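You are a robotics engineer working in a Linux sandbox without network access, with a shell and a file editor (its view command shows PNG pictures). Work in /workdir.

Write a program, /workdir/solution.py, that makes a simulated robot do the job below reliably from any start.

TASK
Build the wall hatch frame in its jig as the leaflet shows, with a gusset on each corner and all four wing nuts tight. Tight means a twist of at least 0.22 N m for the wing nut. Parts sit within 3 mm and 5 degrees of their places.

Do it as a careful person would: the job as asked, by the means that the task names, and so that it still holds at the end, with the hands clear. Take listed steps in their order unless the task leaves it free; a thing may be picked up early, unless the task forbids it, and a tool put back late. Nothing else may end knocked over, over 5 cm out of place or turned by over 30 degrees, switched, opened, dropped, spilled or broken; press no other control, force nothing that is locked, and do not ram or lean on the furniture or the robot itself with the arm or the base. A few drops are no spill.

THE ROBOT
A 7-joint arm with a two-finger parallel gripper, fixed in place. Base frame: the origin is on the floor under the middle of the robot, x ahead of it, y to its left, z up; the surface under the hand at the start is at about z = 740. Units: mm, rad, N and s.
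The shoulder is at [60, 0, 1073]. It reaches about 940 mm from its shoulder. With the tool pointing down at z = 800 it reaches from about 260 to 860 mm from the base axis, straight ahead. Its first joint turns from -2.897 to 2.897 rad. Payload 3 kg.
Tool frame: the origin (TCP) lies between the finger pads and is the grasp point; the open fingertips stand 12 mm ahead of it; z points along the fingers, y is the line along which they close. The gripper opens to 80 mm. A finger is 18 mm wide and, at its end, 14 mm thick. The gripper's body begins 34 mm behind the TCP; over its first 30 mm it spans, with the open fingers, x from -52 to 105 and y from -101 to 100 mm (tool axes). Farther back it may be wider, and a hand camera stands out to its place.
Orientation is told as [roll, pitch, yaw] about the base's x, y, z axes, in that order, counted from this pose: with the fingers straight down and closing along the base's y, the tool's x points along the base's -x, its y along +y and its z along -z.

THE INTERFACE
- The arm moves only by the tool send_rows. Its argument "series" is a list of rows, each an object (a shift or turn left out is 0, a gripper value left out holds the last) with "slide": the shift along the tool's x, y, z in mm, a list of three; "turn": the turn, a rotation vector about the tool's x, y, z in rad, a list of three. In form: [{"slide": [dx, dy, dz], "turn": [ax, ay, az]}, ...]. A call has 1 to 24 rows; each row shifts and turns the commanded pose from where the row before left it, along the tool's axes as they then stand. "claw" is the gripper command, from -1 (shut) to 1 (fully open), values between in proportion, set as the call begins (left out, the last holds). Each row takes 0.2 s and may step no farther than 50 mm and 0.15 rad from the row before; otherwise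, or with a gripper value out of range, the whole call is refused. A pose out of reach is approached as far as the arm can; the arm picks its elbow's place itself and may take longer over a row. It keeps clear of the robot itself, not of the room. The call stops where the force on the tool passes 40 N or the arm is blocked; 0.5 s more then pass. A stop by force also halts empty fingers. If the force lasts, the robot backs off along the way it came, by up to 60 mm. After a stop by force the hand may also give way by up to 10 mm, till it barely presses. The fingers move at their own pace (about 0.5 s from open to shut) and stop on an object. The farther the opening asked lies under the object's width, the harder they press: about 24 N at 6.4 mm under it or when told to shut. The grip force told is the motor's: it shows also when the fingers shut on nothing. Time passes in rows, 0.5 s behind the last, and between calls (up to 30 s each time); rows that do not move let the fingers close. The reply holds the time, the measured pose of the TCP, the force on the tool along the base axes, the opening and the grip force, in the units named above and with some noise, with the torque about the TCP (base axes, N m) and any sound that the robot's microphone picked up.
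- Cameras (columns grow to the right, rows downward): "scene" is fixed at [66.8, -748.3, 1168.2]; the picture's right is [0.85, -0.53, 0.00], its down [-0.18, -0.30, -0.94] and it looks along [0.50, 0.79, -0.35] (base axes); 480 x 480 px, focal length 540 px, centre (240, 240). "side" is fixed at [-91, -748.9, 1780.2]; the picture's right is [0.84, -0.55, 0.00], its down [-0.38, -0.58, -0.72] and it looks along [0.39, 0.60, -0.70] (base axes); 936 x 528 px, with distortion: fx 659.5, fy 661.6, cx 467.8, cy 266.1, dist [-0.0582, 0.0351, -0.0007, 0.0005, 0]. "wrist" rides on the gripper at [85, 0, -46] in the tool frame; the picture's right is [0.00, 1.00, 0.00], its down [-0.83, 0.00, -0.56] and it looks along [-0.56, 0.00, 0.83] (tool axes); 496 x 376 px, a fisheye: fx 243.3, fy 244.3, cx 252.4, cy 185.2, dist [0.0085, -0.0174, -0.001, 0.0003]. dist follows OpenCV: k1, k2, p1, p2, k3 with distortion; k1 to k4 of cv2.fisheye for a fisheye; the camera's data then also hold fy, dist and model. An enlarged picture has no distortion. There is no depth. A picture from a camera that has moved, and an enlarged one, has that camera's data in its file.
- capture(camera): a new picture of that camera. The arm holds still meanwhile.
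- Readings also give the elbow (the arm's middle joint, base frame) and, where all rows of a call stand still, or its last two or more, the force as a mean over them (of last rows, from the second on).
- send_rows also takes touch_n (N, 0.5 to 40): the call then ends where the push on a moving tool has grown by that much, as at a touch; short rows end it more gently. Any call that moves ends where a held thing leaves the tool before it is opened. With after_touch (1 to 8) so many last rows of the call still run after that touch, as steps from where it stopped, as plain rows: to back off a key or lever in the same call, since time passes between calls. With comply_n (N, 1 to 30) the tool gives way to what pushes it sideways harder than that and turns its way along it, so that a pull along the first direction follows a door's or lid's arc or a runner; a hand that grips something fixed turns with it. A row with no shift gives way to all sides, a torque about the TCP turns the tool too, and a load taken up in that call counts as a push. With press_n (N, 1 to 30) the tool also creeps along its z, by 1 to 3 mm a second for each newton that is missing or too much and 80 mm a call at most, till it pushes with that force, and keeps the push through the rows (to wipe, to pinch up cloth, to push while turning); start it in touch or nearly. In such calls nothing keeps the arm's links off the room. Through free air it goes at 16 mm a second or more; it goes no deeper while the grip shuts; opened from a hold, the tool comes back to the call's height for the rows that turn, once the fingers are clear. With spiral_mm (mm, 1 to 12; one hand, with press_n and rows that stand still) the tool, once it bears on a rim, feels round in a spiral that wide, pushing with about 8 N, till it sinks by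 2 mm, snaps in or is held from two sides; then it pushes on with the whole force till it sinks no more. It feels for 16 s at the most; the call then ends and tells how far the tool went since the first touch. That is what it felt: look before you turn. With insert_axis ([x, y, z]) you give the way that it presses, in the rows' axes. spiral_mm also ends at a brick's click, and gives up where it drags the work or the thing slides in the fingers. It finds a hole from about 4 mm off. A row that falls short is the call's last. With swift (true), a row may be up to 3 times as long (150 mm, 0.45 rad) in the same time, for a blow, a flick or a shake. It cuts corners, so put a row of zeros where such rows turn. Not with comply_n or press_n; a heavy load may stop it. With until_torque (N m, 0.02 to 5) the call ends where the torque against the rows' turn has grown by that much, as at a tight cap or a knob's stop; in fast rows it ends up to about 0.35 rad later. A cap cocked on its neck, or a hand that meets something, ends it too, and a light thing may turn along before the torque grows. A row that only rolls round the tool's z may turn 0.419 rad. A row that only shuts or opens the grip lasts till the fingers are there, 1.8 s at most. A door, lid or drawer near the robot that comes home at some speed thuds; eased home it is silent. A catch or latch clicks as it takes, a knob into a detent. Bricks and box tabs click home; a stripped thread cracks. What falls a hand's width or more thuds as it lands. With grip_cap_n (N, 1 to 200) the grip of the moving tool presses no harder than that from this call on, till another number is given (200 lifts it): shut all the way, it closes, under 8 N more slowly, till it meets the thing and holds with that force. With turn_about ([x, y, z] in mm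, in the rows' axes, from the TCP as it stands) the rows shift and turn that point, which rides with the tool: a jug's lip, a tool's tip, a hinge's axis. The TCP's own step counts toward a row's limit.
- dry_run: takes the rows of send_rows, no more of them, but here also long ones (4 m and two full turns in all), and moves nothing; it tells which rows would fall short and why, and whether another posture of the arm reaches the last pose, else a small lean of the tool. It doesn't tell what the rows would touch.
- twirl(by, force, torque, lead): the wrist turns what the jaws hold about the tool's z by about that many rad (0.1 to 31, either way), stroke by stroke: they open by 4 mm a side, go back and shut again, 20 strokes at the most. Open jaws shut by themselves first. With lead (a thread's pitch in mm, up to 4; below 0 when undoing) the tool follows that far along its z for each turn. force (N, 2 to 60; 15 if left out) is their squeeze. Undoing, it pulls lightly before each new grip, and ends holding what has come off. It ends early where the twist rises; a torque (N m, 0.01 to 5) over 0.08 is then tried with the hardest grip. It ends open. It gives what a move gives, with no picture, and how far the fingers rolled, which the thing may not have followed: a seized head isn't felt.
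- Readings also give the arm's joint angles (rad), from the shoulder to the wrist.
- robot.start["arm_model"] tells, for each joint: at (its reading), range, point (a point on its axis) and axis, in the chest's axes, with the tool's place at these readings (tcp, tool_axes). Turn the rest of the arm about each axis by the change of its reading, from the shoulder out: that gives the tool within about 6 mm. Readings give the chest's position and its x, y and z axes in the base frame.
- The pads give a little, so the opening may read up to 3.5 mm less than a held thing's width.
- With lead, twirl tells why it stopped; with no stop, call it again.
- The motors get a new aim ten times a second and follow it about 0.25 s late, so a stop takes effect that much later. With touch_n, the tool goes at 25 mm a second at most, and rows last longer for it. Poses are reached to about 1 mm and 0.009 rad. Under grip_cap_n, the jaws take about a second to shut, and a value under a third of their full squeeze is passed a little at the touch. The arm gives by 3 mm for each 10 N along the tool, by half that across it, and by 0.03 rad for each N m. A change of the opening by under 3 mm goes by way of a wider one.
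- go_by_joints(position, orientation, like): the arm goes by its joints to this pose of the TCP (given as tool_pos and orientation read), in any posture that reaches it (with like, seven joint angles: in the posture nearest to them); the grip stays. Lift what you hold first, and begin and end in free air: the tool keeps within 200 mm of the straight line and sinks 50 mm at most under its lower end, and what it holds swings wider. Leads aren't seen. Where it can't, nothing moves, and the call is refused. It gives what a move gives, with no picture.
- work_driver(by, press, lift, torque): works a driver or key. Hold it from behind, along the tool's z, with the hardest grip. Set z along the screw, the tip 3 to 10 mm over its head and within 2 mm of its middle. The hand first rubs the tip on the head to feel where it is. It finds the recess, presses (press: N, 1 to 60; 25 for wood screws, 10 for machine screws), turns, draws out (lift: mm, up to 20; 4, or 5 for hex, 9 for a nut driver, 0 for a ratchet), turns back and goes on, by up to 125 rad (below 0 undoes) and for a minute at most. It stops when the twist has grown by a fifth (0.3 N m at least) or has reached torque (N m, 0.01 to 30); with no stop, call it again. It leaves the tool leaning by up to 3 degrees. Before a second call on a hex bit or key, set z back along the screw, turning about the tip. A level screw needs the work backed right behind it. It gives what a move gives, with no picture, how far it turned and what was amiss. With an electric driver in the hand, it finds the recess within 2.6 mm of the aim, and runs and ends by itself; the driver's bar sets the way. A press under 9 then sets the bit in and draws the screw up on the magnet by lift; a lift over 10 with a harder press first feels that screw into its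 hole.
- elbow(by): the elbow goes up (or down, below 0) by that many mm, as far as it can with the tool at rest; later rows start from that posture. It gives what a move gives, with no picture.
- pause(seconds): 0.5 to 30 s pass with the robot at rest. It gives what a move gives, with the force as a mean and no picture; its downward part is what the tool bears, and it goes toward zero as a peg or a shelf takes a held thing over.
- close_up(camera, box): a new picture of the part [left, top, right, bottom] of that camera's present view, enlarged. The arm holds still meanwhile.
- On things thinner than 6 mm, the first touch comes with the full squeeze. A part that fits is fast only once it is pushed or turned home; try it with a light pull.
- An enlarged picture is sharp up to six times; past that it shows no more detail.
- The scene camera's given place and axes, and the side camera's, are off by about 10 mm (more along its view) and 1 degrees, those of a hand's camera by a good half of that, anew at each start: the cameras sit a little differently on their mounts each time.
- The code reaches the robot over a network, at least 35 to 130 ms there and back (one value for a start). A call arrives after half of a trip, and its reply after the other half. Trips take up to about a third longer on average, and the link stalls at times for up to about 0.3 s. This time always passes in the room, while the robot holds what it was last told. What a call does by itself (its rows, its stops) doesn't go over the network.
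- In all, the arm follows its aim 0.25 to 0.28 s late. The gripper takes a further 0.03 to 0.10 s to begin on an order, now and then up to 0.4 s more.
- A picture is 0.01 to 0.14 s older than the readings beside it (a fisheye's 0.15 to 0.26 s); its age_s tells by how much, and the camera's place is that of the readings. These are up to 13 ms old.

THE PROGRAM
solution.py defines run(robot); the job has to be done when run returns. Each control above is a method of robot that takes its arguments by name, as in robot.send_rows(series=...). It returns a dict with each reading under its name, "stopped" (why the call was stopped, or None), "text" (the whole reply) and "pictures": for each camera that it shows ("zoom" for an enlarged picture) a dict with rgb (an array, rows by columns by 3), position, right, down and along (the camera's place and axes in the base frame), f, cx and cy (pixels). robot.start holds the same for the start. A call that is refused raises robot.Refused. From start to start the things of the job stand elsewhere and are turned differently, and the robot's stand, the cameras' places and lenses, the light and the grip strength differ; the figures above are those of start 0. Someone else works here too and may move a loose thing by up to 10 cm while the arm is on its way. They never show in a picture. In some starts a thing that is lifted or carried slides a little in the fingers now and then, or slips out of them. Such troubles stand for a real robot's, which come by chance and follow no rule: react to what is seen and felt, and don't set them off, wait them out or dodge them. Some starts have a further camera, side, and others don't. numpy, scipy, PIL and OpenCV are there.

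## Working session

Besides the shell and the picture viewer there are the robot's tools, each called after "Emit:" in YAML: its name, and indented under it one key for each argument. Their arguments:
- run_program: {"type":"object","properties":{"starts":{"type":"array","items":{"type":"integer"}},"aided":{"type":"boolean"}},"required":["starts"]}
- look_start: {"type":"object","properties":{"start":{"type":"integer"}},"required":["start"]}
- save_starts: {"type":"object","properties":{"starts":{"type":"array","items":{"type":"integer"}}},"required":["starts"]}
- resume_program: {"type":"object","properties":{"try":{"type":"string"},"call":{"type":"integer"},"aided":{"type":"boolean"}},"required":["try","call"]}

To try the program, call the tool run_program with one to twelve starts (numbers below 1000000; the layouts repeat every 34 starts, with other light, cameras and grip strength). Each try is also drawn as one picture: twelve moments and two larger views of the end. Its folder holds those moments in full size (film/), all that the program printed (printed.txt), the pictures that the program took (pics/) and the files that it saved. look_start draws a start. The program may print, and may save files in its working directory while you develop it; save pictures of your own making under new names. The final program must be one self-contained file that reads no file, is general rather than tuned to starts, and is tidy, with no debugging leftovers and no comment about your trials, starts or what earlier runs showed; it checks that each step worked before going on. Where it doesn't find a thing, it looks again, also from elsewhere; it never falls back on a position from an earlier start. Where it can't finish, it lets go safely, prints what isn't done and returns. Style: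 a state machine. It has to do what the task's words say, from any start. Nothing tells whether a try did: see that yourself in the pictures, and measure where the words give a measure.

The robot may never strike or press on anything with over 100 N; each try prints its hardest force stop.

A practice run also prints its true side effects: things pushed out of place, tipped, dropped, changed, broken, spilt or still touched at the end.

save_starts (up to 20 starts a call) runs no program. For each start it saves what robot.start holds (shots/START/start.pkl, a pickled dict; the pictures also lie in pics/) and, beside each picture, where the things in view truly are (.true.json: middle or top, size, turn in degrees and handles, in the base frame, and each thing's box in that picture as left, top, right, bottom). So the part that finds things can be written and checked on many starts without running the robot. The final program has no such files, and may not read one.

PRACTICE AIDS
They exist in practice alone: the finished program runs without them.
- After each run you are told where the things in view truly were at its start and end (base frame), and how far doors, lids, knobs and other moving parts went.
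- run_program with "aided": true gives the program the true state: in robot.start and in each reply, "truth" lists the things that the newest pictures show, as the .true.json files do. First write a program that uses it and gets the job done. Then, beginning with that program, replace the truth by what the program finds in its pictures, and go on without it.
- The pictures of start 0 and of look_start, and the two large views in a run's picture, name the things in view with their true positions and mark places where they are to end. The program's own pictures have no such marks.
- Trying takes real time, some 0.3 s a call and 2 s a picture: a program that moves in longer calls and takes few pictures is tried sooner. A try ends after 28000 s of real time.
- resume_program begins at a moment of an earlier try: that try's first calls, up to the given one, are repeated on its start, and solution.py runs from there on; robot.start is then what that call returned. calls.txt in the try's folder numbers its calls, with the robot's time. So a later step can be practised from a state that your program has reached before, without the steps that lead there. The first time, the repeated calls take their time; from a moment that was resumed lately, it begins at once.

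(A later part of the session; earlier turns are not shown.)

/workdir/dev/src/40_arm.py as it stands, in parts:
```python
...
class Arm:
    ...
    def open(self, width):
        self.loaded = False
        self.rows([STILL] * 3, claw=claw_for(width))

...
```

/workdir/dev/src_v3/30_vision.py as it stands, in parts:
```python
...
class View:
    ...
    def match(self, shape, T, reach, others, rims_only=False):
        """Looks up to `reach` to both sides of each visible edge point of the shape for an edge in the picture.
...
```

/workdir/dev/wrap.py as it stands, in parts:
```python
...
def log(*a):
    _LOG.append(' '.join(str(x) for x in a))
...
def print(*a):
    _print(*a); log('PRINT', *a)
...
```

```bash
cd /workdir/dev; cat src/25_hand.py src/32_parts.py src/40_arm.py; cat wrap.py build.py x3.py
```

```text
def finger_boxes(width):
    """The fingers in the tool frame; they grow thicker toward the hand."""
    steps = (9, 14, -6, 12), (9, 18, -12, -6), (10.5, 22, -18, -12), (10.5, 26, -34, -18)
    return boxes(*[(-x, x, *sorted((s * width / 2, s * (width / 2 + thick))), z0, z1)
                   for s in SIGNS for x, thick, z0, z1 in steps])


HAND_BODY = boxes((-22, 22, -93, 93, -42, -34), (-32, 32, -101, 101, -100, -40), (-53, -28, -35, 35, -100, -45),
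                  (28, 111, -18, 18, -100, -38), (-60, 60, -60, 60, -290, -100))
PALM = boxes((-22, 22, -93, 93, -42, -34), (-32, 32, -101, 101, -100, -42))          # what the hand camera sees of it


# ---------------------------------------------------------------- the parts, and how to find them

class Kind:
    """A kind of part.  Its tint is log red/green and log green/blue, less those of the plate.  The first box
    of its bulk is its body; `falls` are the rolls about its length at which it can lie toppled."""

    def __init__(self, name, count, shape, tint, spread, period, bulk, falls=()):
        self.name, self.count, self.shape, self.period, self.bulk, self.falls = name, count, shape, period, bulk, falls
        self.tint, self.spread = np.float32(tint), np.float32(spread)
        self.inside = corners(shape.solid * np.array([1, 1, 1, 1, 0.5])[:, None])
        self.radius = norm(shape.edges[:, :2], axis=1).max()
        self.body = corners(bulk[:1])

    def rest(self, roll):
        """Its pose when it lies on the level along x, rolled so far, with its underside turned toward -y."""
        T = pose(turn=(-abs(roll), 0, 0)) @ flat(0, 0, 0, PI * (roll > 0))
        P = carry(T, self.body)
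        return shifted(T, (0, -P[:, 1].mean(), -P[:, 2].min())) if roll else np.eye(4)

    def nearest_rest(self, T):
        rolls = [s * roll for roll in (0, *self.falls) for s in SIGNS]
        return self.rest(min(rolls, key=lambda roll: abs(roll - roll_of(T))))

    def section(self, rest):
        """The width and height of its body at such a rest."""
        return np.ptp(carry(rest, self.body), axis=0)[1:]


BAR = (-100, 100, -HALF, HALF, 0, TALL)
ON_SIDE, ON_OTHER_SIDE, ON_TOP, ON_WINGS = -PI / 2, PI / 2, PI, -2.1
RAIL = Kind('rail', 2, rail_shape(), (0.11, 0.31), (0.07, 0.12), PI,
            boxes((-140, 140, -HALF, HALF, 0, TALL), *[(s * x - 4, s * x + 4, -4, 4, 0, z) for s in SIGNS
                                                      for x, z in ((END_X, BOLT_TOP), (DOWEL_X, 46))]), [ON_SIDE])
END_STUD = Kind('end stud', 2, stud_shape([(-GROOVE_Y, 1), (GROOVE_Y, 1)], (-RAIL_Y, RAIL_Y)),
                (0.35, 0.54), (0.13, 0.15), 2 * PI, boxes(BAR), [ON_SIDE, ON_OTHER_SIDE, ON_TOP])
INNER_STUD = Kind('inner stud', 2, stud_shape([(-GROOVE_Y, 1), (GROOVE_Y, 1), (0, -1)]),
                  (0.10, 0.29), (0.07, 0.12), 2 * PI, boxes(BAR), [ON_SIDE, ON_OTHER_SIDE, ON_TOP])
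BLOCK = Kind('block', 5, Shape().block((-38.5, 38.5, -HALF, HALF, 0, 26)), (0.62, 0.31), (0.17, 0.15), PI,
             boxes((-38.5, 38.5, -HALF, HALF, 0, 26)), [ON_SIDE])
GUSSET = Kind('gusset', 4, gusset_shape(), (0.24, 0.26), (0.08, 0.12), 2 * PI, gusset_shape().solid)
NUT = Kind('wing nut', 4, nut_shape(), (0.04, 0.08), (0.06, 0.09), PI,
           boxes((-6.8, 6.8, -6.8, 6.8, 0, 9), (-16.5, 16.5, -1.5, 1.5, 4, 18)), [ON_SIDE, ON_WINGS])
KINDS = RAIL, END_STUD, INNER_STUD, BLOCK, GUSSET, NUT            # in the leaflet's order
TURNED_OVER = {BLOCK: pose(26 * UP, (PI, 0, 0)), GUSSET: pose(GUSSET_THICK * UP, PI * unit(np.array([1, 1, 0])))}     # look the same
LEAFLET_LEAN = pose(turn=(-0.463, 0, 0))
LEAFLET = Kind('leaflet', 1, Shape(12).prism(carry(LEAFLET_LEAN, [(-210, 0, 0), (210, 0, 0), (210, 0, 297), (-210, 0, 297)]),
                                             (0, 1, 0), 0).fill((-210, 210, 0, 8, -1, 1)),
               (0.02, 0.04), (0.06, 0.1), 2 * PI, moved(LEAFLET_LEAN, boxes((-213, 213, -1, 30, 0, 300))))


def tint_of(colours):
    return np.log(colours) @ np.float32([[1, 0], [-1, 1], [0, -1]])


def likeness(kind, tints):
    return np.exp(-np.square((tints - kind.tint) / kind.spread).sum(-1))


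def tint_share(kind, T, views, others, white):
    """How much of the part, if it is at T, shows its colour."""
    P, shares = carry(T, kind.inside), [np.zeros(1)]
    for view in views:
        shown = view.shows(P) & ~hidden(others, view.eye, P)
        shares.append(likeness(kind, tint_of(view.sample(view.pixels(P[None]))[0]) - white)[shown])
    return np.concatenate(shares).mean()


def plan_maps(kind, views, points, white):
    """The views laid over each other on a level grid: its edges by doubled direction, and where the colour fits."""
    total, weights = np.zeros((*points.shape[:2], 3), np.float32), 0.05
    for view in views:
        colours = view.sample(view.pixels(points))
        weight = view.shows(points) * np.square(unit(view.eye - points)[..., 2:3].clip(0))[..., 0] ** 2
        dy, dx = np.gradient(np.log(colours), axis=(0, 1))
        edges = np.stack([(dx * dx - dy * dy).sum(2), (2 * dx * dy).sum(2)], -1)
        edges /= (dx * dx + dy * dy).sum(2, keepdims=True) + 0.004
        total += weight[..., None] * np.dstack([edges, likeness(kind, tint_of(colours) - white)])
        weights = weights + weight
    return (total / weights[..., None]).astype(np.float32)


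def plan_template(kind, T, level, cell):
    """What plan_maps should show, at that level, of a part at T."""
    n = int(kind.radius / cell) + 6
    P, along, _ = kind.shape.outline(carry(inv(T), UP * 1e4))
    P, along = carry(T, P), along @ T[:3, :3].T
    keep = (abs(P[:, 2] - level) < 2.1) & (abs(along[:, 2]) < 0.2)
    (i, j), doubled = np.round(P[keep, :2] / cell).astype(int).T + n, 2 * np.arctan2(along[keep, 0], -along[keep, 1])
    template = np.zeros((2 * n + 1, 2 * n + 1, 3), np.float32)
    np.add.at(template[..., :2], (j, i), np.c_[np.cos(doubled), np.sin(doubled)] / len(i))
    face = np.zeros(template.shape[:2], np.uint8)
    for box in moved(T, kind.shape.solid):
        points = corners(box[None])
        if points[:, 2].min() < level:
            cv2.fillConvexPoly(face, cv2.convexHull(np.round((points[:, :2] / cell + n) * 4).astype(np.int32)), 1, shift=2)
    around = cv2.dilate(face, np.ones((9, 9), np.uint8)) - cv2.dilate(face, np.ones((3, 3), np.uint8))
    template[..., 2] = 0.5 * (face / face.sum() - around / around.sum())
    return template


def candidates(kind, rest, views, frame, span, white, yaws=None):
    """Poses of a part that rests as `rest` on the frame's level, within its span (x0, x1, y0, y1): the likeliest first."""
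    upright = rest[2, 2] > 0.9
    by_hub = kind is NUT and upright                    # a nut is told by its round hub, and its turn found after
    level = 8.5 if kind is NUT else carry(rest, corners(kind.shape.solid))[:, 2].max()
    cell, margin = 1. if kind is NUT else 2., kind.radius + 12
    xs, ys = np.arange(span[0] - margin, span[1] + margin, cell), np.arange(span[2] - margin, span[3] + margin, cell)
    maps = plan_maps(kind, views, carry(frame, np.stack(np.meshgrid(xs, ys, [level]), -1)[:, :, 0]), white)
    if yaws is None:
        period = kind.period if upright else 2 * PI
        yaws = np.linspace(0, period, int(period * kind.radius / 3.5), endpoint=False)
    best, best_yaw = -9., 0.
    for yaw in yaws[:1] if by_hub else yaws:
        template = plan_template(kind, flat(0, 0, 0, yaw) @ rest, level, cell)
        score = cv2.matchTemplate(maps, template, cv2.TM_CCORR)
        best, best_yaw = np.maximum(best, score), np.where(score > best, yaw, best_yaw)
    rows, columns = np.nonzero(best == cv2.dilate(best, np.ones((9, 9), np.uint8)))
    n = len(template) // 2
    for j, i in sorted(zip(rows, columns), key=lambda at: -best[at]):
        T = frame @ flat(xs[i + n], ys[j + n], 0, best_yaw[j, i]) @ rest
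        if by_hub:
            T = max((T @ flat(0, 0, 0, yaw) for yaw in yaws), key=lambda T: fit(kind.shape, T, views, reaches=[1.5])[1])
        yield T


def rate(kind, T, views, others, white, **options):
    """The pose fitted to the views, and its merit: the share of edges that fit, less if the colour is wrong."""
    T, share = fit(kind.shape, T, views, others, **options)
    return T, share * min(1, tint_share(kind, T, views, others, white) / 0.25)


def plate_tint(views, jig):
    P = carry(jig, np.stack(np.meshgrid(*[np.arange(-60, 61, 20)] * 2, [0]), -1).reshape(-1, 3))
    return np.median(np.vstack([tint_of(view.sample(view.pixels(P[None]))[0])[view.shows(P)] for view in views]), 0)


def find_leaflet(views, bench, white):
    found = []
    for T in islice(candidates(LEAFLET, np.eye(4), views, bench, (-300, 300, 125, 350), white, np.arange(-0.5, 0.5, 0.015)), 3):
        found += [fit(LEAFLET.shape, T @ flat(dx, 0, 0), views, reaches=(8, 5, 3, 2)) for dx in (-12, 0, 12)]
    return max(found, key=lambda f: f[1])


# ---------------------------------------------------------------- the arm

SHOULDER = np.array([60., 0., 1073.])
UPPER_ARM, FOREARM, FOREARM_BEND, WRIST_OFFSET, WRIST_TO_TCP = 326.6, 392.8, 0.2116, 88., 207.
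FOREARM_BODY = boxes((-45, 45, -55, 105, -230, 45), (-22, 22, 105, 126, -40, 22))        # it bulges to the left
ROLL_MIDDLE, ROLL_HALF_RANGE = 0.785, 2.86             # of the tool's yaw, counted from the way the arm points


def bearing(point):
    return np.arctan2(point[1] - SHOULDER[1], point[0] - SHOULDER[0])


def wrist_yaw(T):
    """The tool's yaw, unwound so that the last joint stays within its range."""
    middle = bearing(T[:3, 3]) + ROLL_MIDDLE
    return middle + wrap(tool_angles(T)[0] - middle)


def posture(T):
    """The wrist's place, the forearm's direction and the way from the wrist to the last joint, with the elbow up."""
    hub, z = T[:3, 3] - WRIST_TO_TCP * T[:3, 2] - SHOULDER, T[:3, 2]
    out = unit(hub * (1, 1, 0))
    offset = unit(out - z * (out @ z))
    for _ in range(4):
        wrist = hub - WRIST_OFFSET * offset
        stretch, ahead = norm(wrist), unit(wrist * (1, 1, 0))
        cosine = (FOREARM ** 2 + stretch ** 2 - UPPER_ARM ** 2) / (2 * FOREARM * stretch)
        slope = np.arcsin(wrist[2] / stretch) - np.arccos(min(cosine, 1)) - FOREARM_BEND
        forearm = ahead * np.cos(slope) + UP * np.sin(slope)
        offset = unit(forearm - z * (forearm @ z))
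    return SHOULDER + wrist, forearm, offset


def strain(T):
    """How hard the tool pose is to reach: 0 if easy, 1 or more if not at all."""
    wrist, forearm, offset = posture(T)
    stretch, out = norm(wrist - SHOULDER), unit((wrist + WRIST_OFFSET * offset - SHOULDER) * (1, 1, 0))
    bend = np.arccos(forearm @ T[:3, 2]) * np.sign(offset @ out - 0.3)
    roll = abs(wrap(np.arctan2(-offset @ T[:3, 1], -offset @ T[:3, 0]) - ROLL_MIDDLE))
    return max(0, (stretch - 690) / 23, (250 - stretch) / 35, (0.2 - bend) / 0.15, (roll - ROLL_HALF_RANGE + 0.5) / 0.3)


def forearm_boxes(T):
    """The forearm at this tool pose, with the elbow up."""
    wrist, forearm, offset = posture(T)
    left, link = np.cross(offset, T[:3, 2]), pose(wrist)
    link[:3, :3] = np.c_[np.cross(left, forearm), left, forearm]
    return moved(link, FOREARM_BODY)


class Setback(Exception):
    """A step has not worked."""


STILL = {'slide': [0, 0, 0], 'turn': [0, 0, 0]}


class Arm:
    def __init__(self, robot):
        self.robot = robot
        self.loaded = False                  # whether the fingers should have something between them
        self.read(robot.start)
        self.mount = told_mount(robot.start['pictures']['wrist'], self.pose)

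    def read(self, reply):
        self.pose = tool_pose(reply['tool_pos'], *reply['orientation'][::-1])
        self.force, self.torque = np.array(reply.get('mean force', reply['contact_force'])), np.array(reply['wrist_torque'])
        self.width, self.joints = reply['width'], reply['joint angles']
        if self.loaded and self.width < 1:
            self.loaded = False
            raise Setback('the part has slipped out of the fingers')
        return reply['stopped']

    def rows(self, rows, **options):
        """Sends the rows; gives why they were stopped, or None."""
        for i in range(0, len(rows), 24):
            try:
                stopped = self.read(self.robot.send_rows(series=rows[i:i + 24], **options))
            except self.robot.Refused as refusal:
                raise Setback(f'a move was refused: {refusal}') from None
            if stopped:
                return stopped

    def move(self, *goals, step=45., **options):
        """Straight from goal to goal, easing in and out of each."""
        path = [self.pose]
        for goal in goals:
            path += between(path[-1], goal, step)
        return self.rows([row(inv(a) @ b) for a, b in zip(path, path[1:])] + [STILL] * 2, **options)

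    def settle(self, goal, within, lever=30., tries=9):
        """Moves toward the goal till a point `lever` from the TCP is that near on the level."""
        for attempt in range(tries):
            miss, turn = (goal - self.pose)[:3, 3], turn_of(goal @ inv(self.pose))
            if norm(miss[:2]) + lever * abs(turn[2]) < within * (1 + attempt / tries) and abs(miss[2]) < 1 and norm(turn) < 0.015:
                break
            share = 0.7 if attempt else 1
            self.move(pose(self.pose[:3, 3] + share * miss, share * turn) @ shifted(self.pose, -self.pose[:3, 3]), step=20)

    def lower(self, z, **options):
        """Straight down or up to that height."""
        return self.move(shifted(self.pose, UP * (z - self.pose[2, 3])), **options)

    def rise(self, by):
        """Comes to rest and goes straight up."""
        self.rows([STILL] * 2)
        self.lower(self.pose[2, 3] + by, step=20)

    def raise_elbow(self):
        """The elbow drifts sideways as the arm moves; this brings it back over the line from shoulder to wrist."""
        (_, lift, swivel, bend, _, nod, _), heading = self.joints, bearing(posture(self.pose)[0])
        if abs(swivel) > 0.15:
            with contextlib.suppress(self.robot.Refused):
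                self.read(self.robot.go_by_joints(position=self.pose[:3, 3].tolist(), orientation=tool_angles(self.pose)[::-1].tolist(),
                                                  like=[heading, lift, 0, bend, 0, nod, heading - wrist_yaw(self.pose)]))

    def wiggle(self, over, middle, radius, yaw, push):
        """Presses down over that pose while the point `middle` goes twice round a circle and swings by the yaw."""
        level = shifted(over, UP * (self.pose - over)[2, 3])
        goals = [pose(middle + radius * np.array([np.cos(t), np.sin(t), 0]), UP * yaw * np.sin(t / 2)) @ shifted(level, -middle)
                 for t in np.arange(12) * PI / 3]
        self.move(*goals, level, press_n=float(push), insert_axis=(-UP @ self.pose[:3, :3]).tolist())

    def roll(self, by, step=0.4, **options):
        """Turns about the tool's z, once the fingers have done what they are told."""
        return self.rows([STILL] * 2 * ('claw' in options) + roll_rows(by, step) + [STILL] * 3, **options)

    def shut(self):
        self.rows([STILL] * 3, claw=-1)

    def open(self, width):
        self.loaded = False
        self.rows([STILL] * 3, claw=claw_for(width))

    def look(self, half=135, at=None):
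        """An enlarged picture of the hand camera, round its middle or round a point."""
        picture = self.robot.start['pictures']['wrist']
        middle = np.array([picture['cx'], picture['cy']])
        if at is not None:
            way = unit(carry(inv(self.pose @ self.mount), at))
            middle += picture['f'] * np.arccos(way[2]) * unit(way[:2])
        middle = np.clip(middle, half, np.array(picture['rgb'].shape[1::-1]) - half - (0, max(0, min(20, 376 - 2 * half))))
        box = [int(round(v)) for v in (*(middle - half), *(middle + half))]
        return View(self.robot.close_up(camera='wrist', box=box)['pictures']['zoom'], self.pose, self.width, self.mount)


def claw_for(width):
    return float(np.clip(width / 40 - 1, -1, 1))


def row(T):
    return {'slide': T[:3, 3].tolist(), 'turn': turn_of(T).tolist()}


def roll_rows(by, step):
    n = int(abs(by) / step) + 1
    return [{'turn': [0, 0, float(by / n)]}] * n


def between(A, B, step):
    """Tool poses that lead from A to B, with half steps at both ends."""
    a, b = (np.r_[T[:3, 3], wrist_yaw(T), tool_angles(T)[1:]] for T in (A, B))
    n = int(max(norm(b[:3] - a[:3]) / step, (abs(b[3] - a[3]) + norm(b[4:] - a[4:])) / 0.14)) + 1
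    shares = np.r_[np.arange(0.5, n), n] / n if n > 1 else [1]
    return [tool_pose(v[:3], *v[3:]) for v in (a + (b - a) * share for share in shares)]


def looking_at(point, distance, yaw, tilt, mount):
    """The tool pose whose camera looks at the point, tilted from straight down toward the yaw."""
    T = tool_pose((0, 0, 0), yaw, np.arccos(mount[2, 2]) - tilt)
    camera = T @ mount
    return shifted(T, point - distance * camera[:3, 2] - camera[:3, 3])


# ======== development wrapper ========
import pickle, io, time, sys, base64, zlib, traceback
_T0 = time.time(); _LOG = []; _N = [0]; _CALLS = []; _K = {k.name: k for k in (*KINDS, LEAFLET)}; _PIC = [0]; _JOB = [None]
def log(*a):
    _LOG.append(' '.join(str(x) for x in a))
def _r(v, n=1):
    return '[' + ' '.join(f'{x:.{n}f}'.replace('0.', '.', int(abs(x) < .95)) for x in np.ravel(v)) + ']'
def _rel(T):
    j = _JOB[0]
    if j is None or j.jig is None: return _r(T[:3, 3])
    return _r((inv(j.jig) @ T)[:3, 3])
def _ang(T):
    j = _JOB[0]; a = tool_angles(T if j is None or j.jig is None else inv(j.jig) @ T)
    return _r(a[::-1], 3)
class _Proxy:
    def __init__(s, robot):
        s._r = robot; s.start = robot.start; s.Refused = robot.Refused
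    def __getattr__(s, name):
        def call(**kw):
            try:
                r = getattr(s._r, name)(**kw)
            except s.Refused as e:
                log('   REFUSED', name, e); raise
            _N[0] += 1
            k = {a: (round(b, 3) if isinstance(b, float) else b) for a, b in kw.items() if a not in ('series', 'camera', 'insert_axis')}
            if 'series' in kw: k['n'] = len(kw['series'])
            k = ' '.join(f'{a}={b}' for a, b in k.items())
            if 'tool_pos' in r:
                T = tool_pose(r['tool_pos'], *r['orientation'][::-1])
                extra = [l for l in r['text'].split('\n') if l.split(':')[0] not in r and l.strip() and l != r['stopped']]
                st = (r['stopped'] or '').replace('stopped in ', '').replace('the force on the tool changed by as much as was asked', 'TOUCH').split('; the commanded')[0]
                more = {a: b for a, b in r.items() if a not in ('stopped', 'text', 'time', 'tool_pos', 'orientation', 'contact_force', 'wrist_torque', 'width', 'finger_force', 'joint angles', 'elbow', 'chest position', 'chest axes', 'pictures', 'truth', 'mean force') and 'joints allow' not in a and 'stopped in' not in a}
                log(f"  {_N[0]} {name.replace('send_rows', '')} {k} t{r['time']:.0f} {_rel(T)} o{_ang(T)} F{_r(r.get('mean force', r['contact_force']))} M{_r(r['wrist_torque'],2)} w{r['width']} q3 {r['joint angles'][2]:.2f}", st, *extra, more or '')
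            elif name not in ('close_up',): log(f'  {_N[0]} {name} {k}', r['text'][:300])
            _CALLS.append((_N[0], name, kw, {a: b for a, b in r.items() if a != 'pictures'}))
            return r
        return call
class _P(pickle.Pickler):
    def persistent_id(s, o):
        if isinstance(o, Kind): return ('k', o.name)
        if isinstance(o, _Proxy): return ('r', 0)
        if isinstance(o, View): return ('n', 0)
        if isinstance(o, type) and globals().get(o.__name__) is o and o.__module__ == Job.__module__: return ('c', o.__name__)
def _dump(o):
    b = io.BytesIO(); _P(b).dump(o); return zlib.compress(b.getvalue())
def _load(b, robot):
    class U(pickle.Unpickler):
        def persistent_load(s, p):
            return {'k': lambda: _K[p[1]], 'r': lambda: robot, 'n': lambda: None, 'c': lambda: globals()[p[1]]}[p[0]]()
    return U(io.BytesIO(zlib.decompress(b))).load()
_LAST = [0]; _CK = []; _VIEWS = []; _FITS = []
_look = Arm.look
def _look2(s, *a, **k):
    v = _look(s, *a, **k); v.n = _N[0]
    _VIEWS.append(dict(n=v.n, tool=v.tool, width=v.width, mount=s.mount, f=v.focal, c=v.centre + .5)); return v
Arm.look = _look2
_fit = fit
def fit(shape, T, views, *a, **k):
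    U, share = _fit(shape, T, views, *a, **k)
    caller = sys._getframe(1).f_code.co_name
    if caller == 'rate': caller = sys._getframe(2).f_code.co_name
    _LAST[0] = share
    if caller not in ('candidates', '<lambda>', '<listcomp>', '<genexpr>', 'find_leaflet', 'survey', 'take_stock', 'look_in_hand', 'rated', 'search', 'breed') and views:
        d = inv(T) @ U; name = next((k.name for k in KINDS if k.shape is shape), 'other')
        j = _JOB[0].jig; l = inv(j) @ U
        log(f'   fit {name} view {views[-1].n} share {share:.2f} moved {_r(d[:3,3],2)} {_r(turn_of(d),3)} at {_r(l[:3,3],2)} {yaw_of(l):.3f}')
        _FITS.append((views[-1].n, name, U))
    return U, share
_lih = Job.look_in_hand
def _lih2(s):
    before = s.held; v, share = _lih(s); d = s.held @ inv(before); m = carry(s.held, s.plan.part.kind.inside.mean(0)) - carry(before, s.plan.part.kind.inside.mean(0))
    log(f'   hand {share:.2f} moved {_r(m,2)} {_r(turn_of(d),3)} view {v.n}'); _FITS.append((v.n, s.plan.part.kind.name, s.plan.part.pose)); return v, share
Job.look_in_hand = _lih2
_ts = World.take_stock
def _ts2(s, kind, *a, **k):
    n = len(s.parts); m = s.missing(kind); _ts(s, kind, *a, **k)
    if m: log(f'   stock {kind.name} missing {m}->{s.missing(kind)}', *[_rel(p.pose) + f'{yaw_of(inv(s.jig) @ p.pose):.2f}' for p in s.parts[n:]])
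World.take_stock = _ts2
_cf = World.confirm
def _cf2(s, kind, guess, views, white):
    T, m = _cf(s, kind, guess, views, white); L = inv(s.jig) @ T; _FITS.extend((v.n, kind.name, T) for v in views)
    log(f'   stray {kind.name} {_r(carry(L, kind.body.mean(0)),0)} y{yaw_of(L):.2f} p{-np.arcsin(L[2,0]):.2f} r{roll_of(L):.2f} m{m:.2f} {"flat" if s.settled(kind, T) is not None else "odd"} v{views[0].n if views else None}')
    return T, m
World.confirm = _cf2
DROP = None
_rows = Arm.rows
def _rows2(s, rows, **k):
    j = _JOB[0]
    if DROP and s.loaded and sys._getframe(3).f_code.co_name == 'bring':
        at = DROP(j)
        if at:
            at, tilt = at; at = max(1, min(at, len(rows) - 4)); w = s.width
            _rows(s, rows[:at], **k)
            if norm(tilt): _rows(s, [{'turn': [float(t) / 4 for t in tilt]}] * 4)
            log(f'   INJECTED {j.plan.part.kind.name} {_rel(s.pose)}'); s.loaded = False
            _rows(s, [STILL] * 3, claw=claw_for(w + 12)); s.loaded = True
            return _rows(s, [STILL] * 4, claw=-1)
    return _rows(s, rows, **k)
Arm.rows = _rows2
_print = print
def print(*a):
    _print(*a); log('PRINT', *a)
class _Stop(BaseException): pass
_step = Job.step
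def _step2(s, state):
    name = state.__name__; p = getattr(s, 'plan', None)
    log(f'{len(_CK)}: {name} @{_N[0]}', (f'{p.part.kind.name} {_rel(p.part.pose)} -> {_rel(p.goal)} {"fit" if p.slot else "TIP" if isinstance(p.grip, Tipping) else "PARK"} grip {_r(p.grip.tool[:3,3])} w{getattr(p.grip, "width", 0):.0f} {_r(getattr(p.grip, "manner", 0),2)} open {p.opening:.0f} cost {p.cost:.1f}' if name == 'approach' else ''))
    _CK.append((_N[0], name, _dump(s.__dict__)))
    s.__dict__.setdefault('searches_made', 0)
    if not hasattr(s.arm, 'joints'): s.arm.joints = [0] * 7
    if STOP(s, name) or time.time() - _T0 > 3600: log('STOPPED'); raise _Stop
    t = time.process_time(); r = _step(s, state); t = time.process_time() - t
    if t > 3: log(f'   cpu {t:.0f}')
    return r
Job.step = _step2
def run(robot):
    robot = _Proxy(robot); t0 = time.time()
    try:
        if RESUME:
            n, name, blob = RESUME; _N[0] = n
            job = Job.__new__(Job); job.__dict__.update(_load(base64.b64decode(blob), robot)); _JOB[0] = job
            robot.start = dict(robot.start); robot.start['pictures'] = {'wrist': dict(f=243.3, cx=252.4, cy=185.2, rgb=np.zeros((376, 496, 3)))}
            state = getattr(job, name)
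        else:
            job = _JOB[0] = Job(robot); state = job.find_jig
        if TEST: TEST(job)
        else: job.run(state)
    except _Stop: pass
    except Exception: print(traceback.format_exc()[-900:])
    finally:
        open('log.txt', 'w').write('\n'.join(_LOG) + '\n')
        pickle.dump(dict(ck=_CK, calls=_CALLS, views=_VIEWS, fits=_FITS, last=_dump(_JOB[0].__dict__)), open('dev.pkl', 'wb'))
        print('calls', _N[0], 'real', round(time.time() - t0))
RESUME = TEST = None
def STOP(job, name): return False
"""build.py [final] [-r RUN CK] [-x extra.py] [-s 'stop expression']"""
import sys,glob,pickle,base64
a=sys.argv[1:]
s=''.join(open(f).read() for f in sorted(glob.glob('/workdir/dev/src/*.py')))
if 'final' not in a:
    s+=open('/workdir/dev/wrap.py').read()
    if '-r' in a:
        i=a.index('-r'); d=pickle.load(open(f'/workdir/runs/{a[i+1]}/dev.pkl','rb'))
        n,name,blob=d['ck'][int(a[i+2])] if a[i+2].isdigit() else (d['calls'][-1][0],a[i+2],d['last'])
        s+=f'RESUME = ({n}, {name!r}, {base64.b64encode(blob)!r})\n'; print('resume',a[i+1],'call',n,name)
    if '-s' in a: s+=f"def STOP(job, name): return {a[a.index('-s')+1]}\n"
    if '-x' in a: s+=open(a[a.index('-x')+1]).read()
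compile(s,'solution.py','exec'); open('/workdir/solution.py','w').write(s)
_RNG = []; _DROPS = []
def DROP(job):
    if not _RNG: _RNG.append(np.random.default_rng(int(abs(job.jig[0, 3]) * 1000)))
    g, part = _RNG[0], job.plan.part
    chance = {RAIL: .3, END_STUD: .3, INNER_STUD: .3, BLOCK: .2, GUSSET: .25, NUT: .5}[part.kind]
    if part.toppled() or _DROPS.count(part.kind) >= 1 + (part.kind is NUT) or g.random() > chance or job.arm.pose[2, 3] > 790: return None
    _DROPS.append(part.kind)
    return int(g.integers(4, 7)), g.uniform(-.4, .4, 3) * (1, .6, 0)
```

```bash
cd /workdir/dev; cat src/30_vision.py; cat e4.py e5.py
```

```text
# ---------------------------------------------------------------- pictures

class View:
    """An undistorted picture of the hand camera, which sits at `mount` on the tool."""

    def __init__(self, picture, tool, width, mount):
        self.focal, self.centre = picture['f'], np.array([picture['cx'], picture['cy']]) - 0.5
        self.image = cv2.GaussianBlur(picture['rgb'].astype(np.float32) + 12, (0, 0), 0.7)
        self.tool, self.width = tool, width
        self.set_mount(mount)

    def set_mount(self, mount):
        self.pose = self.tool @ mount
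        self.eye = self.pose[:3, 3]
        self.free = np.ones(self.image.shape[:2], np.uint8)
        for box in moved(self.tool, np.vstack([finger_boxes(self.width), PALM])):
            cv2.fillConvexPoly(self.free, cv2.convexHull(self.pixels(corners(box[None])).astype(np.int32)), 0)
        self.free = cv2.erode(self.free, np.ones((7, 7), np.uint8), borderValue=0)

    def without(self, things):
        """This view, blind to the edges of these shapes at these poses."""
        view = copy.copy(self)
        view.free = self.free.copy()
        for shape, T in things:
            P, along, _ = shape.outline(carry(inv(T), self.eye))
            ends = carry(T, np.stack([P - shape.pitch * along, P + shape.pitch * along], 1))
            cv2.polylines(view.free, np.round(self.pixels(ends)).astype(np.int32), False, 0, 5)
        return view

    def depth(self, points):
        return (points - self.eye) @ self.pose[:3, 2]

    def pixels(self, points):
        local = (points - self.eye) @ self.pose[:3, :3]
        return (local[..., :2] / np.maximum(local[..., 2:], 1) * self.focal + self.centre).astype(np.float32)

    def rays(self, pixels):
        return unit(np.c_[(pixels - self.centre) / self.focal, np.ones(len(pixels))] @ self.pose[:3, :3].T)

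    def on_level(self, pixels, z):
        rays = self.rays(pixels)
        return self.eye + rays * (z - self.eye[2]) / np.minimum(rays[:, 2:], -0.01)

    def sample(self, pixels):
        return cv2.remap(self.image, pixels.astype(np.float32), None, cv2.INTER_LINEAR, borderMode=cv2.BORDER_REPLICATE)

    def shows(self, points):
        at = np.clip(np.round(self.pixels(points)), 0, np.array(self.free.shape[::-1]) - 1).astype(int)
        return self.free[at[..., 1], at[..., 0]] > 0

    def match(self, shape, T, reach, others, rims_only=False):
        """Looks up to `reach` to both sides of each visible edge point of the shape for an edge in the picture.
        Gives the points, the normals of the sight planes, the points' distances from the edges, and weights."""
        P, along, rim = shape.outline(carry(inv(T), self.eye))
        P, along = carry(T, P), along @ T[:3, :3].T
        normal = np.cross(along, unit(P - self.eye))
        keep = self.shows(P) & (norm(normal, axis=1) > 0.3) & (rim | (not rims_only))
        keep[keep] = ~hidden(others, self.eye, P[keep])
        P, along, normal = P[keep], along[keep], unit(normal[keep])
        if not len(P):
            return P, normal, np.zeros(0), np.zeros(0)
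        pixel = np.median(self.depth(P)) / self.focal
        reach = max(reach, 1.5 * pixel)
        offsets = np.arange(-np.ceil(2 * reach / pixel) - 2, np.ceil(2 * reach / pixel) + 2.5) * pixel / 2
        across = P[:, None] + normal[:, None] * offsets[:, None]
        profile = sum(self.sample(self.pixels(across + k * pixel * along[:, None])) for k in (-1, 0, 1))
        slope = norm(profile[:, 2:] - profile[:, :-2], axis=2) / profile.mean((1, 2))[:, None]
        left, middle, right, offsets = slope[:, :-2], slope[:, 1:-1], slope[:, 2:], offsets[2:-2]
        merit = np.where((middle >= left) & (middle > right), middle * np.exp(-(offsets / reach) ** 2), 0)
        best = np.arange(len(P)), merit.argmax(1)
        a, b, c = left[best], middle[best], right[best]
        at = offsets[best[1]] + np.clip(0.5 * (a - c) / np.minimum(a - 2 * b + c, -1e-6), -1, 1) * pixel / 2
        return P, normal, -at, np.minimum(b / 0.15, 1) * (merit[best] > 0.025)


def twist_rows(points, normals, frame):
    """How the points move along their normals per shift and turn of the frame."""
    return np.c_[normals @ frame[:3, :3], np.cross(points - frame[:3, 3], normals) @ frame[:3, :3]]


ON_LEVEL = np.array([20, 20, 0.01, 1e-5, 1e-5, 0.5])      # how free a fit is in each shift and turn
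ANY_WAY = np.array([20, 20, 20, 0.5, 0.5, 0.5])


def fit(shape, T, views, others=boxes(), freedom=ON_LEVEL, axes=np.eye(4), reaches=(4, 3, 2, 1.2, 0.8), strict=False):
    """Moves the pose T till the shape's edges lie on those of the views.  Gives the pose and the share that do;
    if strict, the edges of the worst direction count as much as all together, and few edges count little."""
    total = np.zeros(6)
    middle = shape.edges[:, :3].mean(0)
    views = [view for view in views if view.shows(carry(T, shape.edges[:, :3])).any()]
    for reach in reaches:
        found = [view.match(shape, T, reach, others) for view in views]
        if sum(len(f[0]) for f in found) < 15:
            return T, 0.
        P, normal, distance, weight = (np.concatenate(column) for column in zip(*found))
        frame = shifted(axes, carry(T, middle) - axes[:3, 3])
        J = twist_rows(P, normal, frame)
        x = robust_step(J, distance, weight, max(0.2, reach / 4), freedom, total)
        total += x
        T = frame @ pose(x[:3], x[3:]) @ inv(frame) @ T
    pixel = np.concatenate([view.depth(f[0]) / view.focal for view, f in zip(views, found)])
    fits = np.sqrt(weight) * np.exp(-((distance + J @ x) / np.hypot(0.6, 0.6 * pixel)) ** 2)
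    if not strict:
        return T, fits.mean()
    facing = np.cos(np.arctan2(normal[:, 1], normal[:, 0]) - np.arange(8)[:, None] * PI / 8) ** 6
    return T, np.sqrt(fits.sum() / (len(fits) + 30) * np.min(facing @ fits / (facing.sum(1) + 5)))


# ---------------------------------------------------------------- the jig, and the hand camera's true place

JIG = jig_shape()
TABLE_Z = 740.


def told_mount(picture, tool):
    u, _, vt = np.linalg.svd(np.stack([picture[k] for k in ('right', 'down', 'along')], 1))
    camera = pose(picture['position'])
    camera[:3, :3] = u @ vt
    return inv(tool) @ camera


def yellowness(colours):
    return np.log(colours) @ np.float32([0.5, 0.5, -1])


def spot_jig(picture, cell=5., n=44):
    """The jig's rough pose in any camera's picture, from its blue plate and yellow cleats, and how well they match."""
    axis = np.arange(-1000, 1000, cell)
    points = np.stack(np.meshgrid(axis, axis, [TABLE_Z + PLATE + 5]), -1)[:, :, 0]
    local = (points - picture['position']) @ np.stack([picture[k] for k in ('right', 'down', 'along')], 1)
    off_axis = np.arctan2(norm(local[..., :2], axis=2), local[..., 2])
    spread = off_axis if picture.get('model') == 'fisheye' else np.tan(np.minimum(off_axis, 1.5))
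    pixels = unit(local[..., :2]) * spread[..., None] * picture['f'] + (picture['cx'], picture['cy'])
    shown = ((pixels > 1) & (pixels < np.array(picture['rgb'].shape[1::-1]) - 2)).all(2) & (off_axis < 1.05)
    plan = cv2.remap(yellowness(picture['rgb'] + np.float32(12)), pixels.astype(np.float32), None, cv2.INTER_LINEAR)
    plan[~shown] = np.median(plan[shown]) if shown.any() else 0
    plan += np.random.default_rng(0).normal(0, 0.02, plan.shape)
    patch = np.stack(np.meshgrid(*[np.arange(-n, n + 1) * cell] * 2, [0]), -1)[:, :, 0]
    best = flat(600, 0, TABLE_Z + PLATE), 0.
    for yaw in np.radians(np.arange(0, 180, 3)):
        local = carry(flat(0, 0, 0, -yaw), patch)[..., :2]
        template = -0.45 * (abs(local) < (160, 120)).all(-1)
        template[(abs(local[:, :, None] - CLEATS[:, :2]) < CLEATS[:, 2:] + 1).all(-1).any(-1)] = 0.6
        template = cv2.GaussianBlur(template.astype(np.float32), (0, 0), 1)
        _, score, _, (i, j) = cv2.minMaxLoc(cv2.matchTemplate(plan, template, cv2.TM_CCOEFF_NORMED))
        x, y = axis[i + n], axis[j + n]
        if score > best[1] and 300 < np.hypot(x, y) < 900:
            best = flat(x, y, TABLE_Z + PLATE, yaw - PI * (y * np.cos(yaw) < x * np.sin(yaw))), score
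    return best


def jig_guesses(pictures):
    """Rough poses of the jig, first those on which most cameras agree."""
    found = [spot_jig(picture) for picture in pictures]
    support = [score + sum(s for U, s in found if norm((U - T)[:3, 3]) < 90) for T, score in found]
    return [found[i][0] for i in np.argsort(support)[::-1] if support[i] > 0.9]


def find_cleats(view):
    """Yellow spots of the view that form the pattern of the jig's cleats: the jig's pose, the cleats' places
    in it and the spots' pixels.  None if there are too few."""
    yellow = yellowness(view.image)
    yellow -= cv2.morphologyEx(yellow, cv2.MORPH_OPEN, np.ones((45, 45), np.uint8))
    _, _, stats, pixels = cv2.connectedComponentsWithStats(((yellow > 0.7) * view.free).astype(np.uint8))
    spots = view.on_level(pixels, TABLE_Z + PLATE + 7)
    area = stats[:, 4] * (view.depth(spots) / view.focal) ** 2
    keep = (area > 150) & (area < 1000) & (stats[:, 4] > 8)
    pixels, spots, cleats = pixels[keep], spots[keep, :2] @ [1, 1j], CLEATS[:, :2] @ [1, 1j]
    best, most = None, 6.
    for (a, b), (c, d) in itertools.product(itertools.combinations(spots, 2), itertools.permutations(cleats, 2)):
        turn = (b - a) / (d - c)
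        if abs(d - c) > 140 and abs(abs(turn) - 1) < 0.1:
            middle = a - turn * c
            miss = abs((middle + turn * cleats)[:, None] - spots)
            count = np.exp(-(miss.min(1) / 8) ** 2).sum()
            if count > most and (1j * turn / middle).real > 0:
                seen = miss.min(1) < 8
                most, best = count, (flat(middle.real, middle.imag, TABLE_Z + PLATE, np.angle(turn)),
                                     np.c_[CLEATS[seen, :2], np.full(seen.sum(), 7.)], pixels[miss.argmin(1)[seen]])
    return best


def calibrate(views, jig, mount):
    """From views of the jig from several places and turns of the hand: the jig's pose, the camera's mount, and
    how well the two fit."""
    freedom = np.array([30, 30, 0.01, 1e-5, 1e-5, 0.3, 30, 30, 30, 0.1, 0.1, 0.1])
    cleats = [find_cleats(view) for view in views]
    if not any(cleats):
        return jig, mount, 0.
    for reach in (None, None, None, 3, 2, 1.5, 1, 0.8):
        rows = []
        for view, seen in zip(views, cleats):
            if reach:
                P, normal, distance, weight = view.match(JIG, jig, reach, boxes(), rims_only=True)
            elif seen:
                P = np.tile(carry(jig, seen[1]), (2, 1))
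                normal = np.vstack([unit(np.cross(view.rays(seen[2]), view.pose[:3, k])) for k in (0, 1)])
                distance, weight = ((P - view.eye) * normal).sum(1), np.ones(len(P))
            else:
                continue
            rows.append(np.c_[twist_rows(P, normal, jig), -twist_rows(P, normal, view.pose), distance, weight])
        rows = np.vstack(rows)
        x = robust_step(rows[:, :12], rows[:, 12], rows[:, 13], max(0.2, reach / 4) if reach else 4, freedom)
        jig, mount = jig @ pose(x[:3], x[3:6]), mount @ pose(x[6:9], x[9:])
        for view in views:
            view.set_mount(mount)
    return jig, mount, np.mean(abs(rows[:, 12]) < 0.5)
from a8b import *
for lean in (-.8,-.43,-.25,0,.25,.43,.8):
    g=Grip(SPOTS[NUT][0],0,(0,0,lean,0,0)); c=carry(g.tool,[(9,0,12),(-9,0,12)]); print(lean,c[:,[0,2]].round(1).tolist())
for run,sel in (('029_start21',lambda p,l:(p.kind is INNER_STUD and l[1,3]>140) or (p.kind is BLOCK and norm(p.pose[:2,3]-SHOULDER[:2])>800)),('029_start23',lambda p,l:l[0,3]<-400 or p.kind is NUT and l[1,3]>150)):
  R=Run(run); W=R.job(2).world; B=inv(W.bench)
  for p in W.parts:
    l=B@p.pose
    if sel(p,l):
        print(p.kind.name,l[:3,3].round()); t=time.time()
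        for c,o,g in W.takes(p)[:4]: print('  ',round(c,1),round(o),g.spot.at,g.flip,g.manner.round(2))
        print(round(time.time()-t))
from a8b import *
from scipy.optimize import differential_evolution as de
R=Run('029_start21'); W=R.job(2).world; B=inv(W.bench); print('shoulder',carry(B,SHOULDER).round())
p=[p for p in W.parts if p.kind is BLOCK and norm(p.pose[:2,3]-SHOULDER[:2])>850][0]
ob=W.fixed
def marg(T,opening,own=True):
    o=np.vstack([ob,moved(p.pose,p.kind.bulk)])
    return np.array([713-norm(posture(T)[0]-SHOULDER),gap(moved(T,HAND_BODY),o,20)-1.5,gap(moved(T,finger_boxes(opening)),ob,20)-2])
for spot in SPOTS[BLOCK]:
  for flip in (0,PI):
    lim=np.array([6,11,1.35,.8,.7]) if spot.yaw==0 else np.array([3,8,1.35,.02,.05])
    f=lambda m:-marg(p.pose@Grip(spot,flip,m).tool,min(80,Grip(spot,flip,m).span+8)).min()
    r=de(f,list(zip(-lim,lim)),popsize=8,maxiter=40,seed=0,polish=False); g=Grip(spot,flip,r.x)
    print(spot.at,spot.width,round(flip),r.x.round(2),marg(p.pose@g.tool,min(80,g.span+8)).round(1))
```

```bash
cd /workdir; grep -n "hand \|start_thread\|PRINT\|approach" runs/029_start18/log.txt | sed -n '/wing nut/,$p' | head -60; echo; grep -h "   hand " runs/029_start*/log.txt | awk '{print $2}' | sort -n | head -20 | tr '\n' ' '
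```

```text
517:146: approach @336 wing nut [-369.0 -133.6 -12.0] -> [-130.5 90.5 50.0] fit grip [.0 .0 14.5] w14 [.00 .00 .00 .00 .00] open 30 cost 2.5
525:   hand 0.85 moved [.72 .00 .00] [.000 .000 -.010] view 343
529:   hand 0.77 moved [-.22 .00 .00] [-.000 .000 -.004] view 345
531:150: start_thread @345 
580:153: approach @392 wing nut [-296.1 -203.5 -12.0] -> [130.5 90.5 50.0] fit grip [.0 .0 14.5] w14 [.00 .00 .00 .00 .00] open 30 cost 2.5
587:   hand 0.82 moved [.71 -.00 .00] [-.000 .000 -.001] view 398
591:   hand 0.83 moved [-.06 -.00 .00] [-.000 .000 -.002] view 400
593:157: start_thread @400 
643:160: approach @448 wing nut [294.6 -133.5 -12.0] -> [-130.5 -90.5 50.0] fit grip [.0 .0 14.5] w14 [.00 .00 .00 .00 .00] open 30 cost 4.1
650:   hand 0.76 moved [.49 -.00 .00] [-.000 -.000 -.008] view 454
654:   hand 0.81 moved [-6.83 -.01 4.41] [-.000 -.011 .001] view 456
656:164: start_thread @456 
663:   hand 0.81 moved [.06 -.00 -.00] [-.000 -.000 -.006] view 462
665:166: start_thread @462 
675:   hand 0.81 moved [.11 -.00 -.00] [-.000 -.000 -.002] view 471
677:168: start_thread @471 
686:   hand 0.81 moved [.05 -.00 -.00] [-.000 -.000 -.000] view 479
688:170: start_thread @479 
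699:   hand 0.81 moved [.11 .00 -.00] [-.000 -.000 .001] view 489
701:172: start_thread @489 
711:   hand 0.54 moved [.54 .00 .00] [.000 -.000 .002] view 498
713:174: start_thread @498 
722:PRINT start_thread: the wing nut does not catch its thread
726:PRINT bring: the part has slipped out of the fingers
745:180: approach @531 wing nut [-121.7 -150.2 -12.0] -> [-120.0 -170.0 -12.0] PARK grip [-1.5 .0 16.4] w14 [.00 .00 -.25 .00 .00] open 30 cost 2.2
755:   hand 0.78 moved [.54 -.03 .00] [.000 -.000 .011] view 538
762:185: approach @543 wing nut [-119.9 -170.6 -12.0] -> [-130.5 -90.5 50.0] fit grip [.0 .0 14.5] w14 [.00 .00 .00 .00 .00] open 30 cost 2.5
769:   hand 0.87 moved [-.04 -.00 .00] [.000 -.000 -.000] view 549
774:   hand 0.77 moved [.16 -.00 .00] [-.000 .000 -.001] view 552
776:189: start_thread @552 
825:192: approach @599 wing nut [376.4 -134.4 -12.0] -> [330.0 -200.0 -12.0] PARK grip [-1.5 .0 16.4] w14 [.00 .00 .25 .00 .00] open 30 cost 2.3
835:   hand 0.77 moved [.46 .01 .00] [-.000 .000 .005] view 606
842:197: approach @611 wing nut [329.3 -199.2 -12.0] -> [130.5 -90.5 50.0] fit grip [.0 .0 14.5] w14 [.00 .00 .00 .00 .00] open 30 cost 2.5
850:   hand 0.73 moved [.68 .00 .00] [-.000 -.000 -.002] view 618
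854:   hand 0.83 moved [.51 .00 .00] [.000 .000 -.001] view 620
856:201: start_thread @620 

0.41 0.45 0.52 0.54 0.62 0.63 0.65 0.67 0.67 0.69 0.71 0.71 0.73 0.73 0.74 0.74 0.74 0.75 0.75 0.75 
```

```bash
cd /workdir; python3 - <<'E'
import glob,re
for f in sorted(glob.glob('runs/02[59]_start*/log.txt')):
    st=None;kind=None
    for l in open(f):
        m=re.match(r'\d+: (\w+) @\d+ ?([a-z ]*)',l)
        if m:
            st=m[1]
            if st=='approach': kind=m[2].strip()
        m=re.match(r'   hand ([\d.]+) moved \[(.*?)\] \[(.*?)\]',l)
        if m:
            v=[float(x) for x in m[2].split()]; r=[float(x) for x in m[3].split()]
            if float(m[1])<0.72 or (st!='grasp' and max(map(abs,v))>0.7) or max(map(abs,v))>2.5: print(f[5:16],st,kind,m[1],v,r)
E
```

```text
025_start1/ grasp wing nut 0.46 [0.16, -0.0, 0.0] [-0.0, 0.0, -0.0]
025_start1/ aim wing nut 0.52 [0.08, -0.0, 0.0] [-0.0, 0.0, -0.0]
025_start2/ set_down block 0.40 [3.0, 0.0, 6.14] [0.0, -0.0, 0.0]
025_start3/ set_down wing nut 0.63 [1.05, -0.0, 0.0] [-0.0, 0.0, 0.0]
025_start3/ set_down wing nut 0.72 [0.94, -0.0, 0.0] [-0.0, 0.0, 0.0]
025_start5/ set_down end stud 0.96 [-0.81, 0.01, -0.99] [0.0, -0.004, 0.0]
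025_start5/ set_down block 0.93 [2.08, 0.0, 0.74] [-0.0, 0.015, 0.0]
025_start5/ grasp wing nut 0.55 [-5.68, -0.0, -0.58] [-0.0, 0.321, -0.0]
025_start5/ aim wing nut 0.62 [-4.31, 0.0, 1.04] [-0.0, 0.203, -0.0]
025_start5/ aim wing nut 0.49 [-4.95, 0.0, 6.01] [-0.0, -0.001, 0.0]
025_start6/ grasp end stud 0.67 [4.89, 0.01, 2.07] [-0.0, -0.047, 0.0]
025_start6/ aim inner stud 0.94 [-0.79, -0.0, -0.01] [-0.0, 0.0, -0.0]
025_start6/ aim gusset 0.89 [-0.5, -0.01, 2.98] [0.0, 0.081, -0.0]
025_start6/ grasp gusset 0.79 [8.48, 0.01, -3.22] [-0.0, 0.017, 0.0]
025_start6/ aim gusset 0.88 [-0.27, 0.0, 1.29] [-0.0, -0.046, 0.0]
025_start7/ grasp gusset 0.69 [8.53, 0.01, -3.16] [0.0, 0.006, -0.0]
025_start7/ aim gusset 0.69 [-0.31, 0.0, -0.0] [0.0, 0.002, -0.0]
025_start7/ grasp wing nut 0.44 [0.36, -0.0, 0.0] [-0.0, -0.0, -0.0]
025_start7/ aim wing nut 0.49 [-0.17, -0.0, -0.0] [-0.0, -0.0, -0.0]
025_start7/ set_down wing nut 0.00 [0.0, 0.0, -0.0] [-0.0, 0.0, -0.0]
025_start8/ grasp wing nut 0.54 [0.78, -0.0, 0.0] [-0.0, 0.0, -0.0]
025_start8/ aim wing nut 0.58 [0.05, -0.0, 0.0] [-0.0, -0.0, -0.0]
025_start8/ aim wing nut 0.51 [0.13, -0.0, 0.0] [-0.0, -0.0, -0.0]
025_start8/ set_down wing nut 0.86 [0.74, -0.0, 0.0] [-0.0, -0.0, -0.0]
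025_start8/ grasp wing nut 0.53 [0.87, -0.0, 0.0] [-0.0, -0.0, -0.0]
025_start8/ aim wing nut 0.55 [0.1, -0.0, 0.0] [-0.0, 0.0, -0.0]
025_start9/ aim wing nut 0.53 [0.28, 0.0, -0.0] [0.0, 0.0, 0.0]
029_start17 aim wing nut 0.62 [0.14, 0.0, 0.0] [0.0, 0.0, -0.004]
029_start17 set_down wing nut 0.67 [0.23, 0.0, -0.0] [0.0, 0.0, -0.0]
029_start18 aim block 0.87 [-1.16, 0.0, 0.0] [0.0, 0.003, -0.0]
029_start18 aim gusset 0.94 [-0.04, -0.0, 0.72] [-0.0, 0.038, 0.0]
029_start18 aim gusset 0.90 [0.23, 0.0, 1.99] [0.0, -0.063, 0.0]
029_start18 aim wing nut 0.81 [-6.83, -0.01, 4.41] [-0.0, -0.011, 0.001]
029_start18 aim wing nut 0.54 [0.54, 0.0, 0.0] [0.0, -0.0, 0.002]
029_start20 grasp inner stud 0.63 [-1.43, -0.0, -0.0] [-0.0, 0.0, -0.0]
029_start20 set_down block 0.76 [-2.58, 0.0, -0.0] [0.0, -0.001, -0.0]
029_start20 set_down block 0.74 [-3.85, -0.01, -0.41] [-0.0, 0.082, -0.0]
029_start21 set_down wing nut 0.67 [-0.89, -0.0, -0.0] [-0.0, 0.001, 0.0]
029_start21 grasp inner stud 0.41 [-8.58, -0.01, 1.6] [0.0, 0.049, -0.0]
029_start23 set_down end stud 0.81 [0.97, -0.01, 2.88] [-0.0, 0.008, 0.0]
029_start23 grasp wing nut 0.71 [0.52, 0.0, 0.0] [-0.0, 0.0, -0.021]
029_start23 set_down wing nut 0.45 [-1.24, -0.05, -0.0] [0.0, 0.0, 0.01]
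029_start24 aim block 0.96 [-0.83, -0.0, 0.01] [-0.0, 0.001, 0.0]
029_start24 aim gusset 0.92 [0.19, -0.01, 1.13] [-0.0, -0.065, -0.0]
029_start24 grasp wing nut 0.69 [0.01, 0.0, 0.0] [0.0, -0.0, 0.001]
029_start24 aim wing nut 0.52 [-0.14, -0.0, 0.0] [0.0, -0.0, -0.012]
029_start24 grasp wing nut 0.65 [0.4, -0.0, 0.0] [0.0, -0.0, -0.038]
029_start24 aim wing nut 0.71 [0.05, -0.0, 0.0] [0.0, 0.0, -0.031]
```

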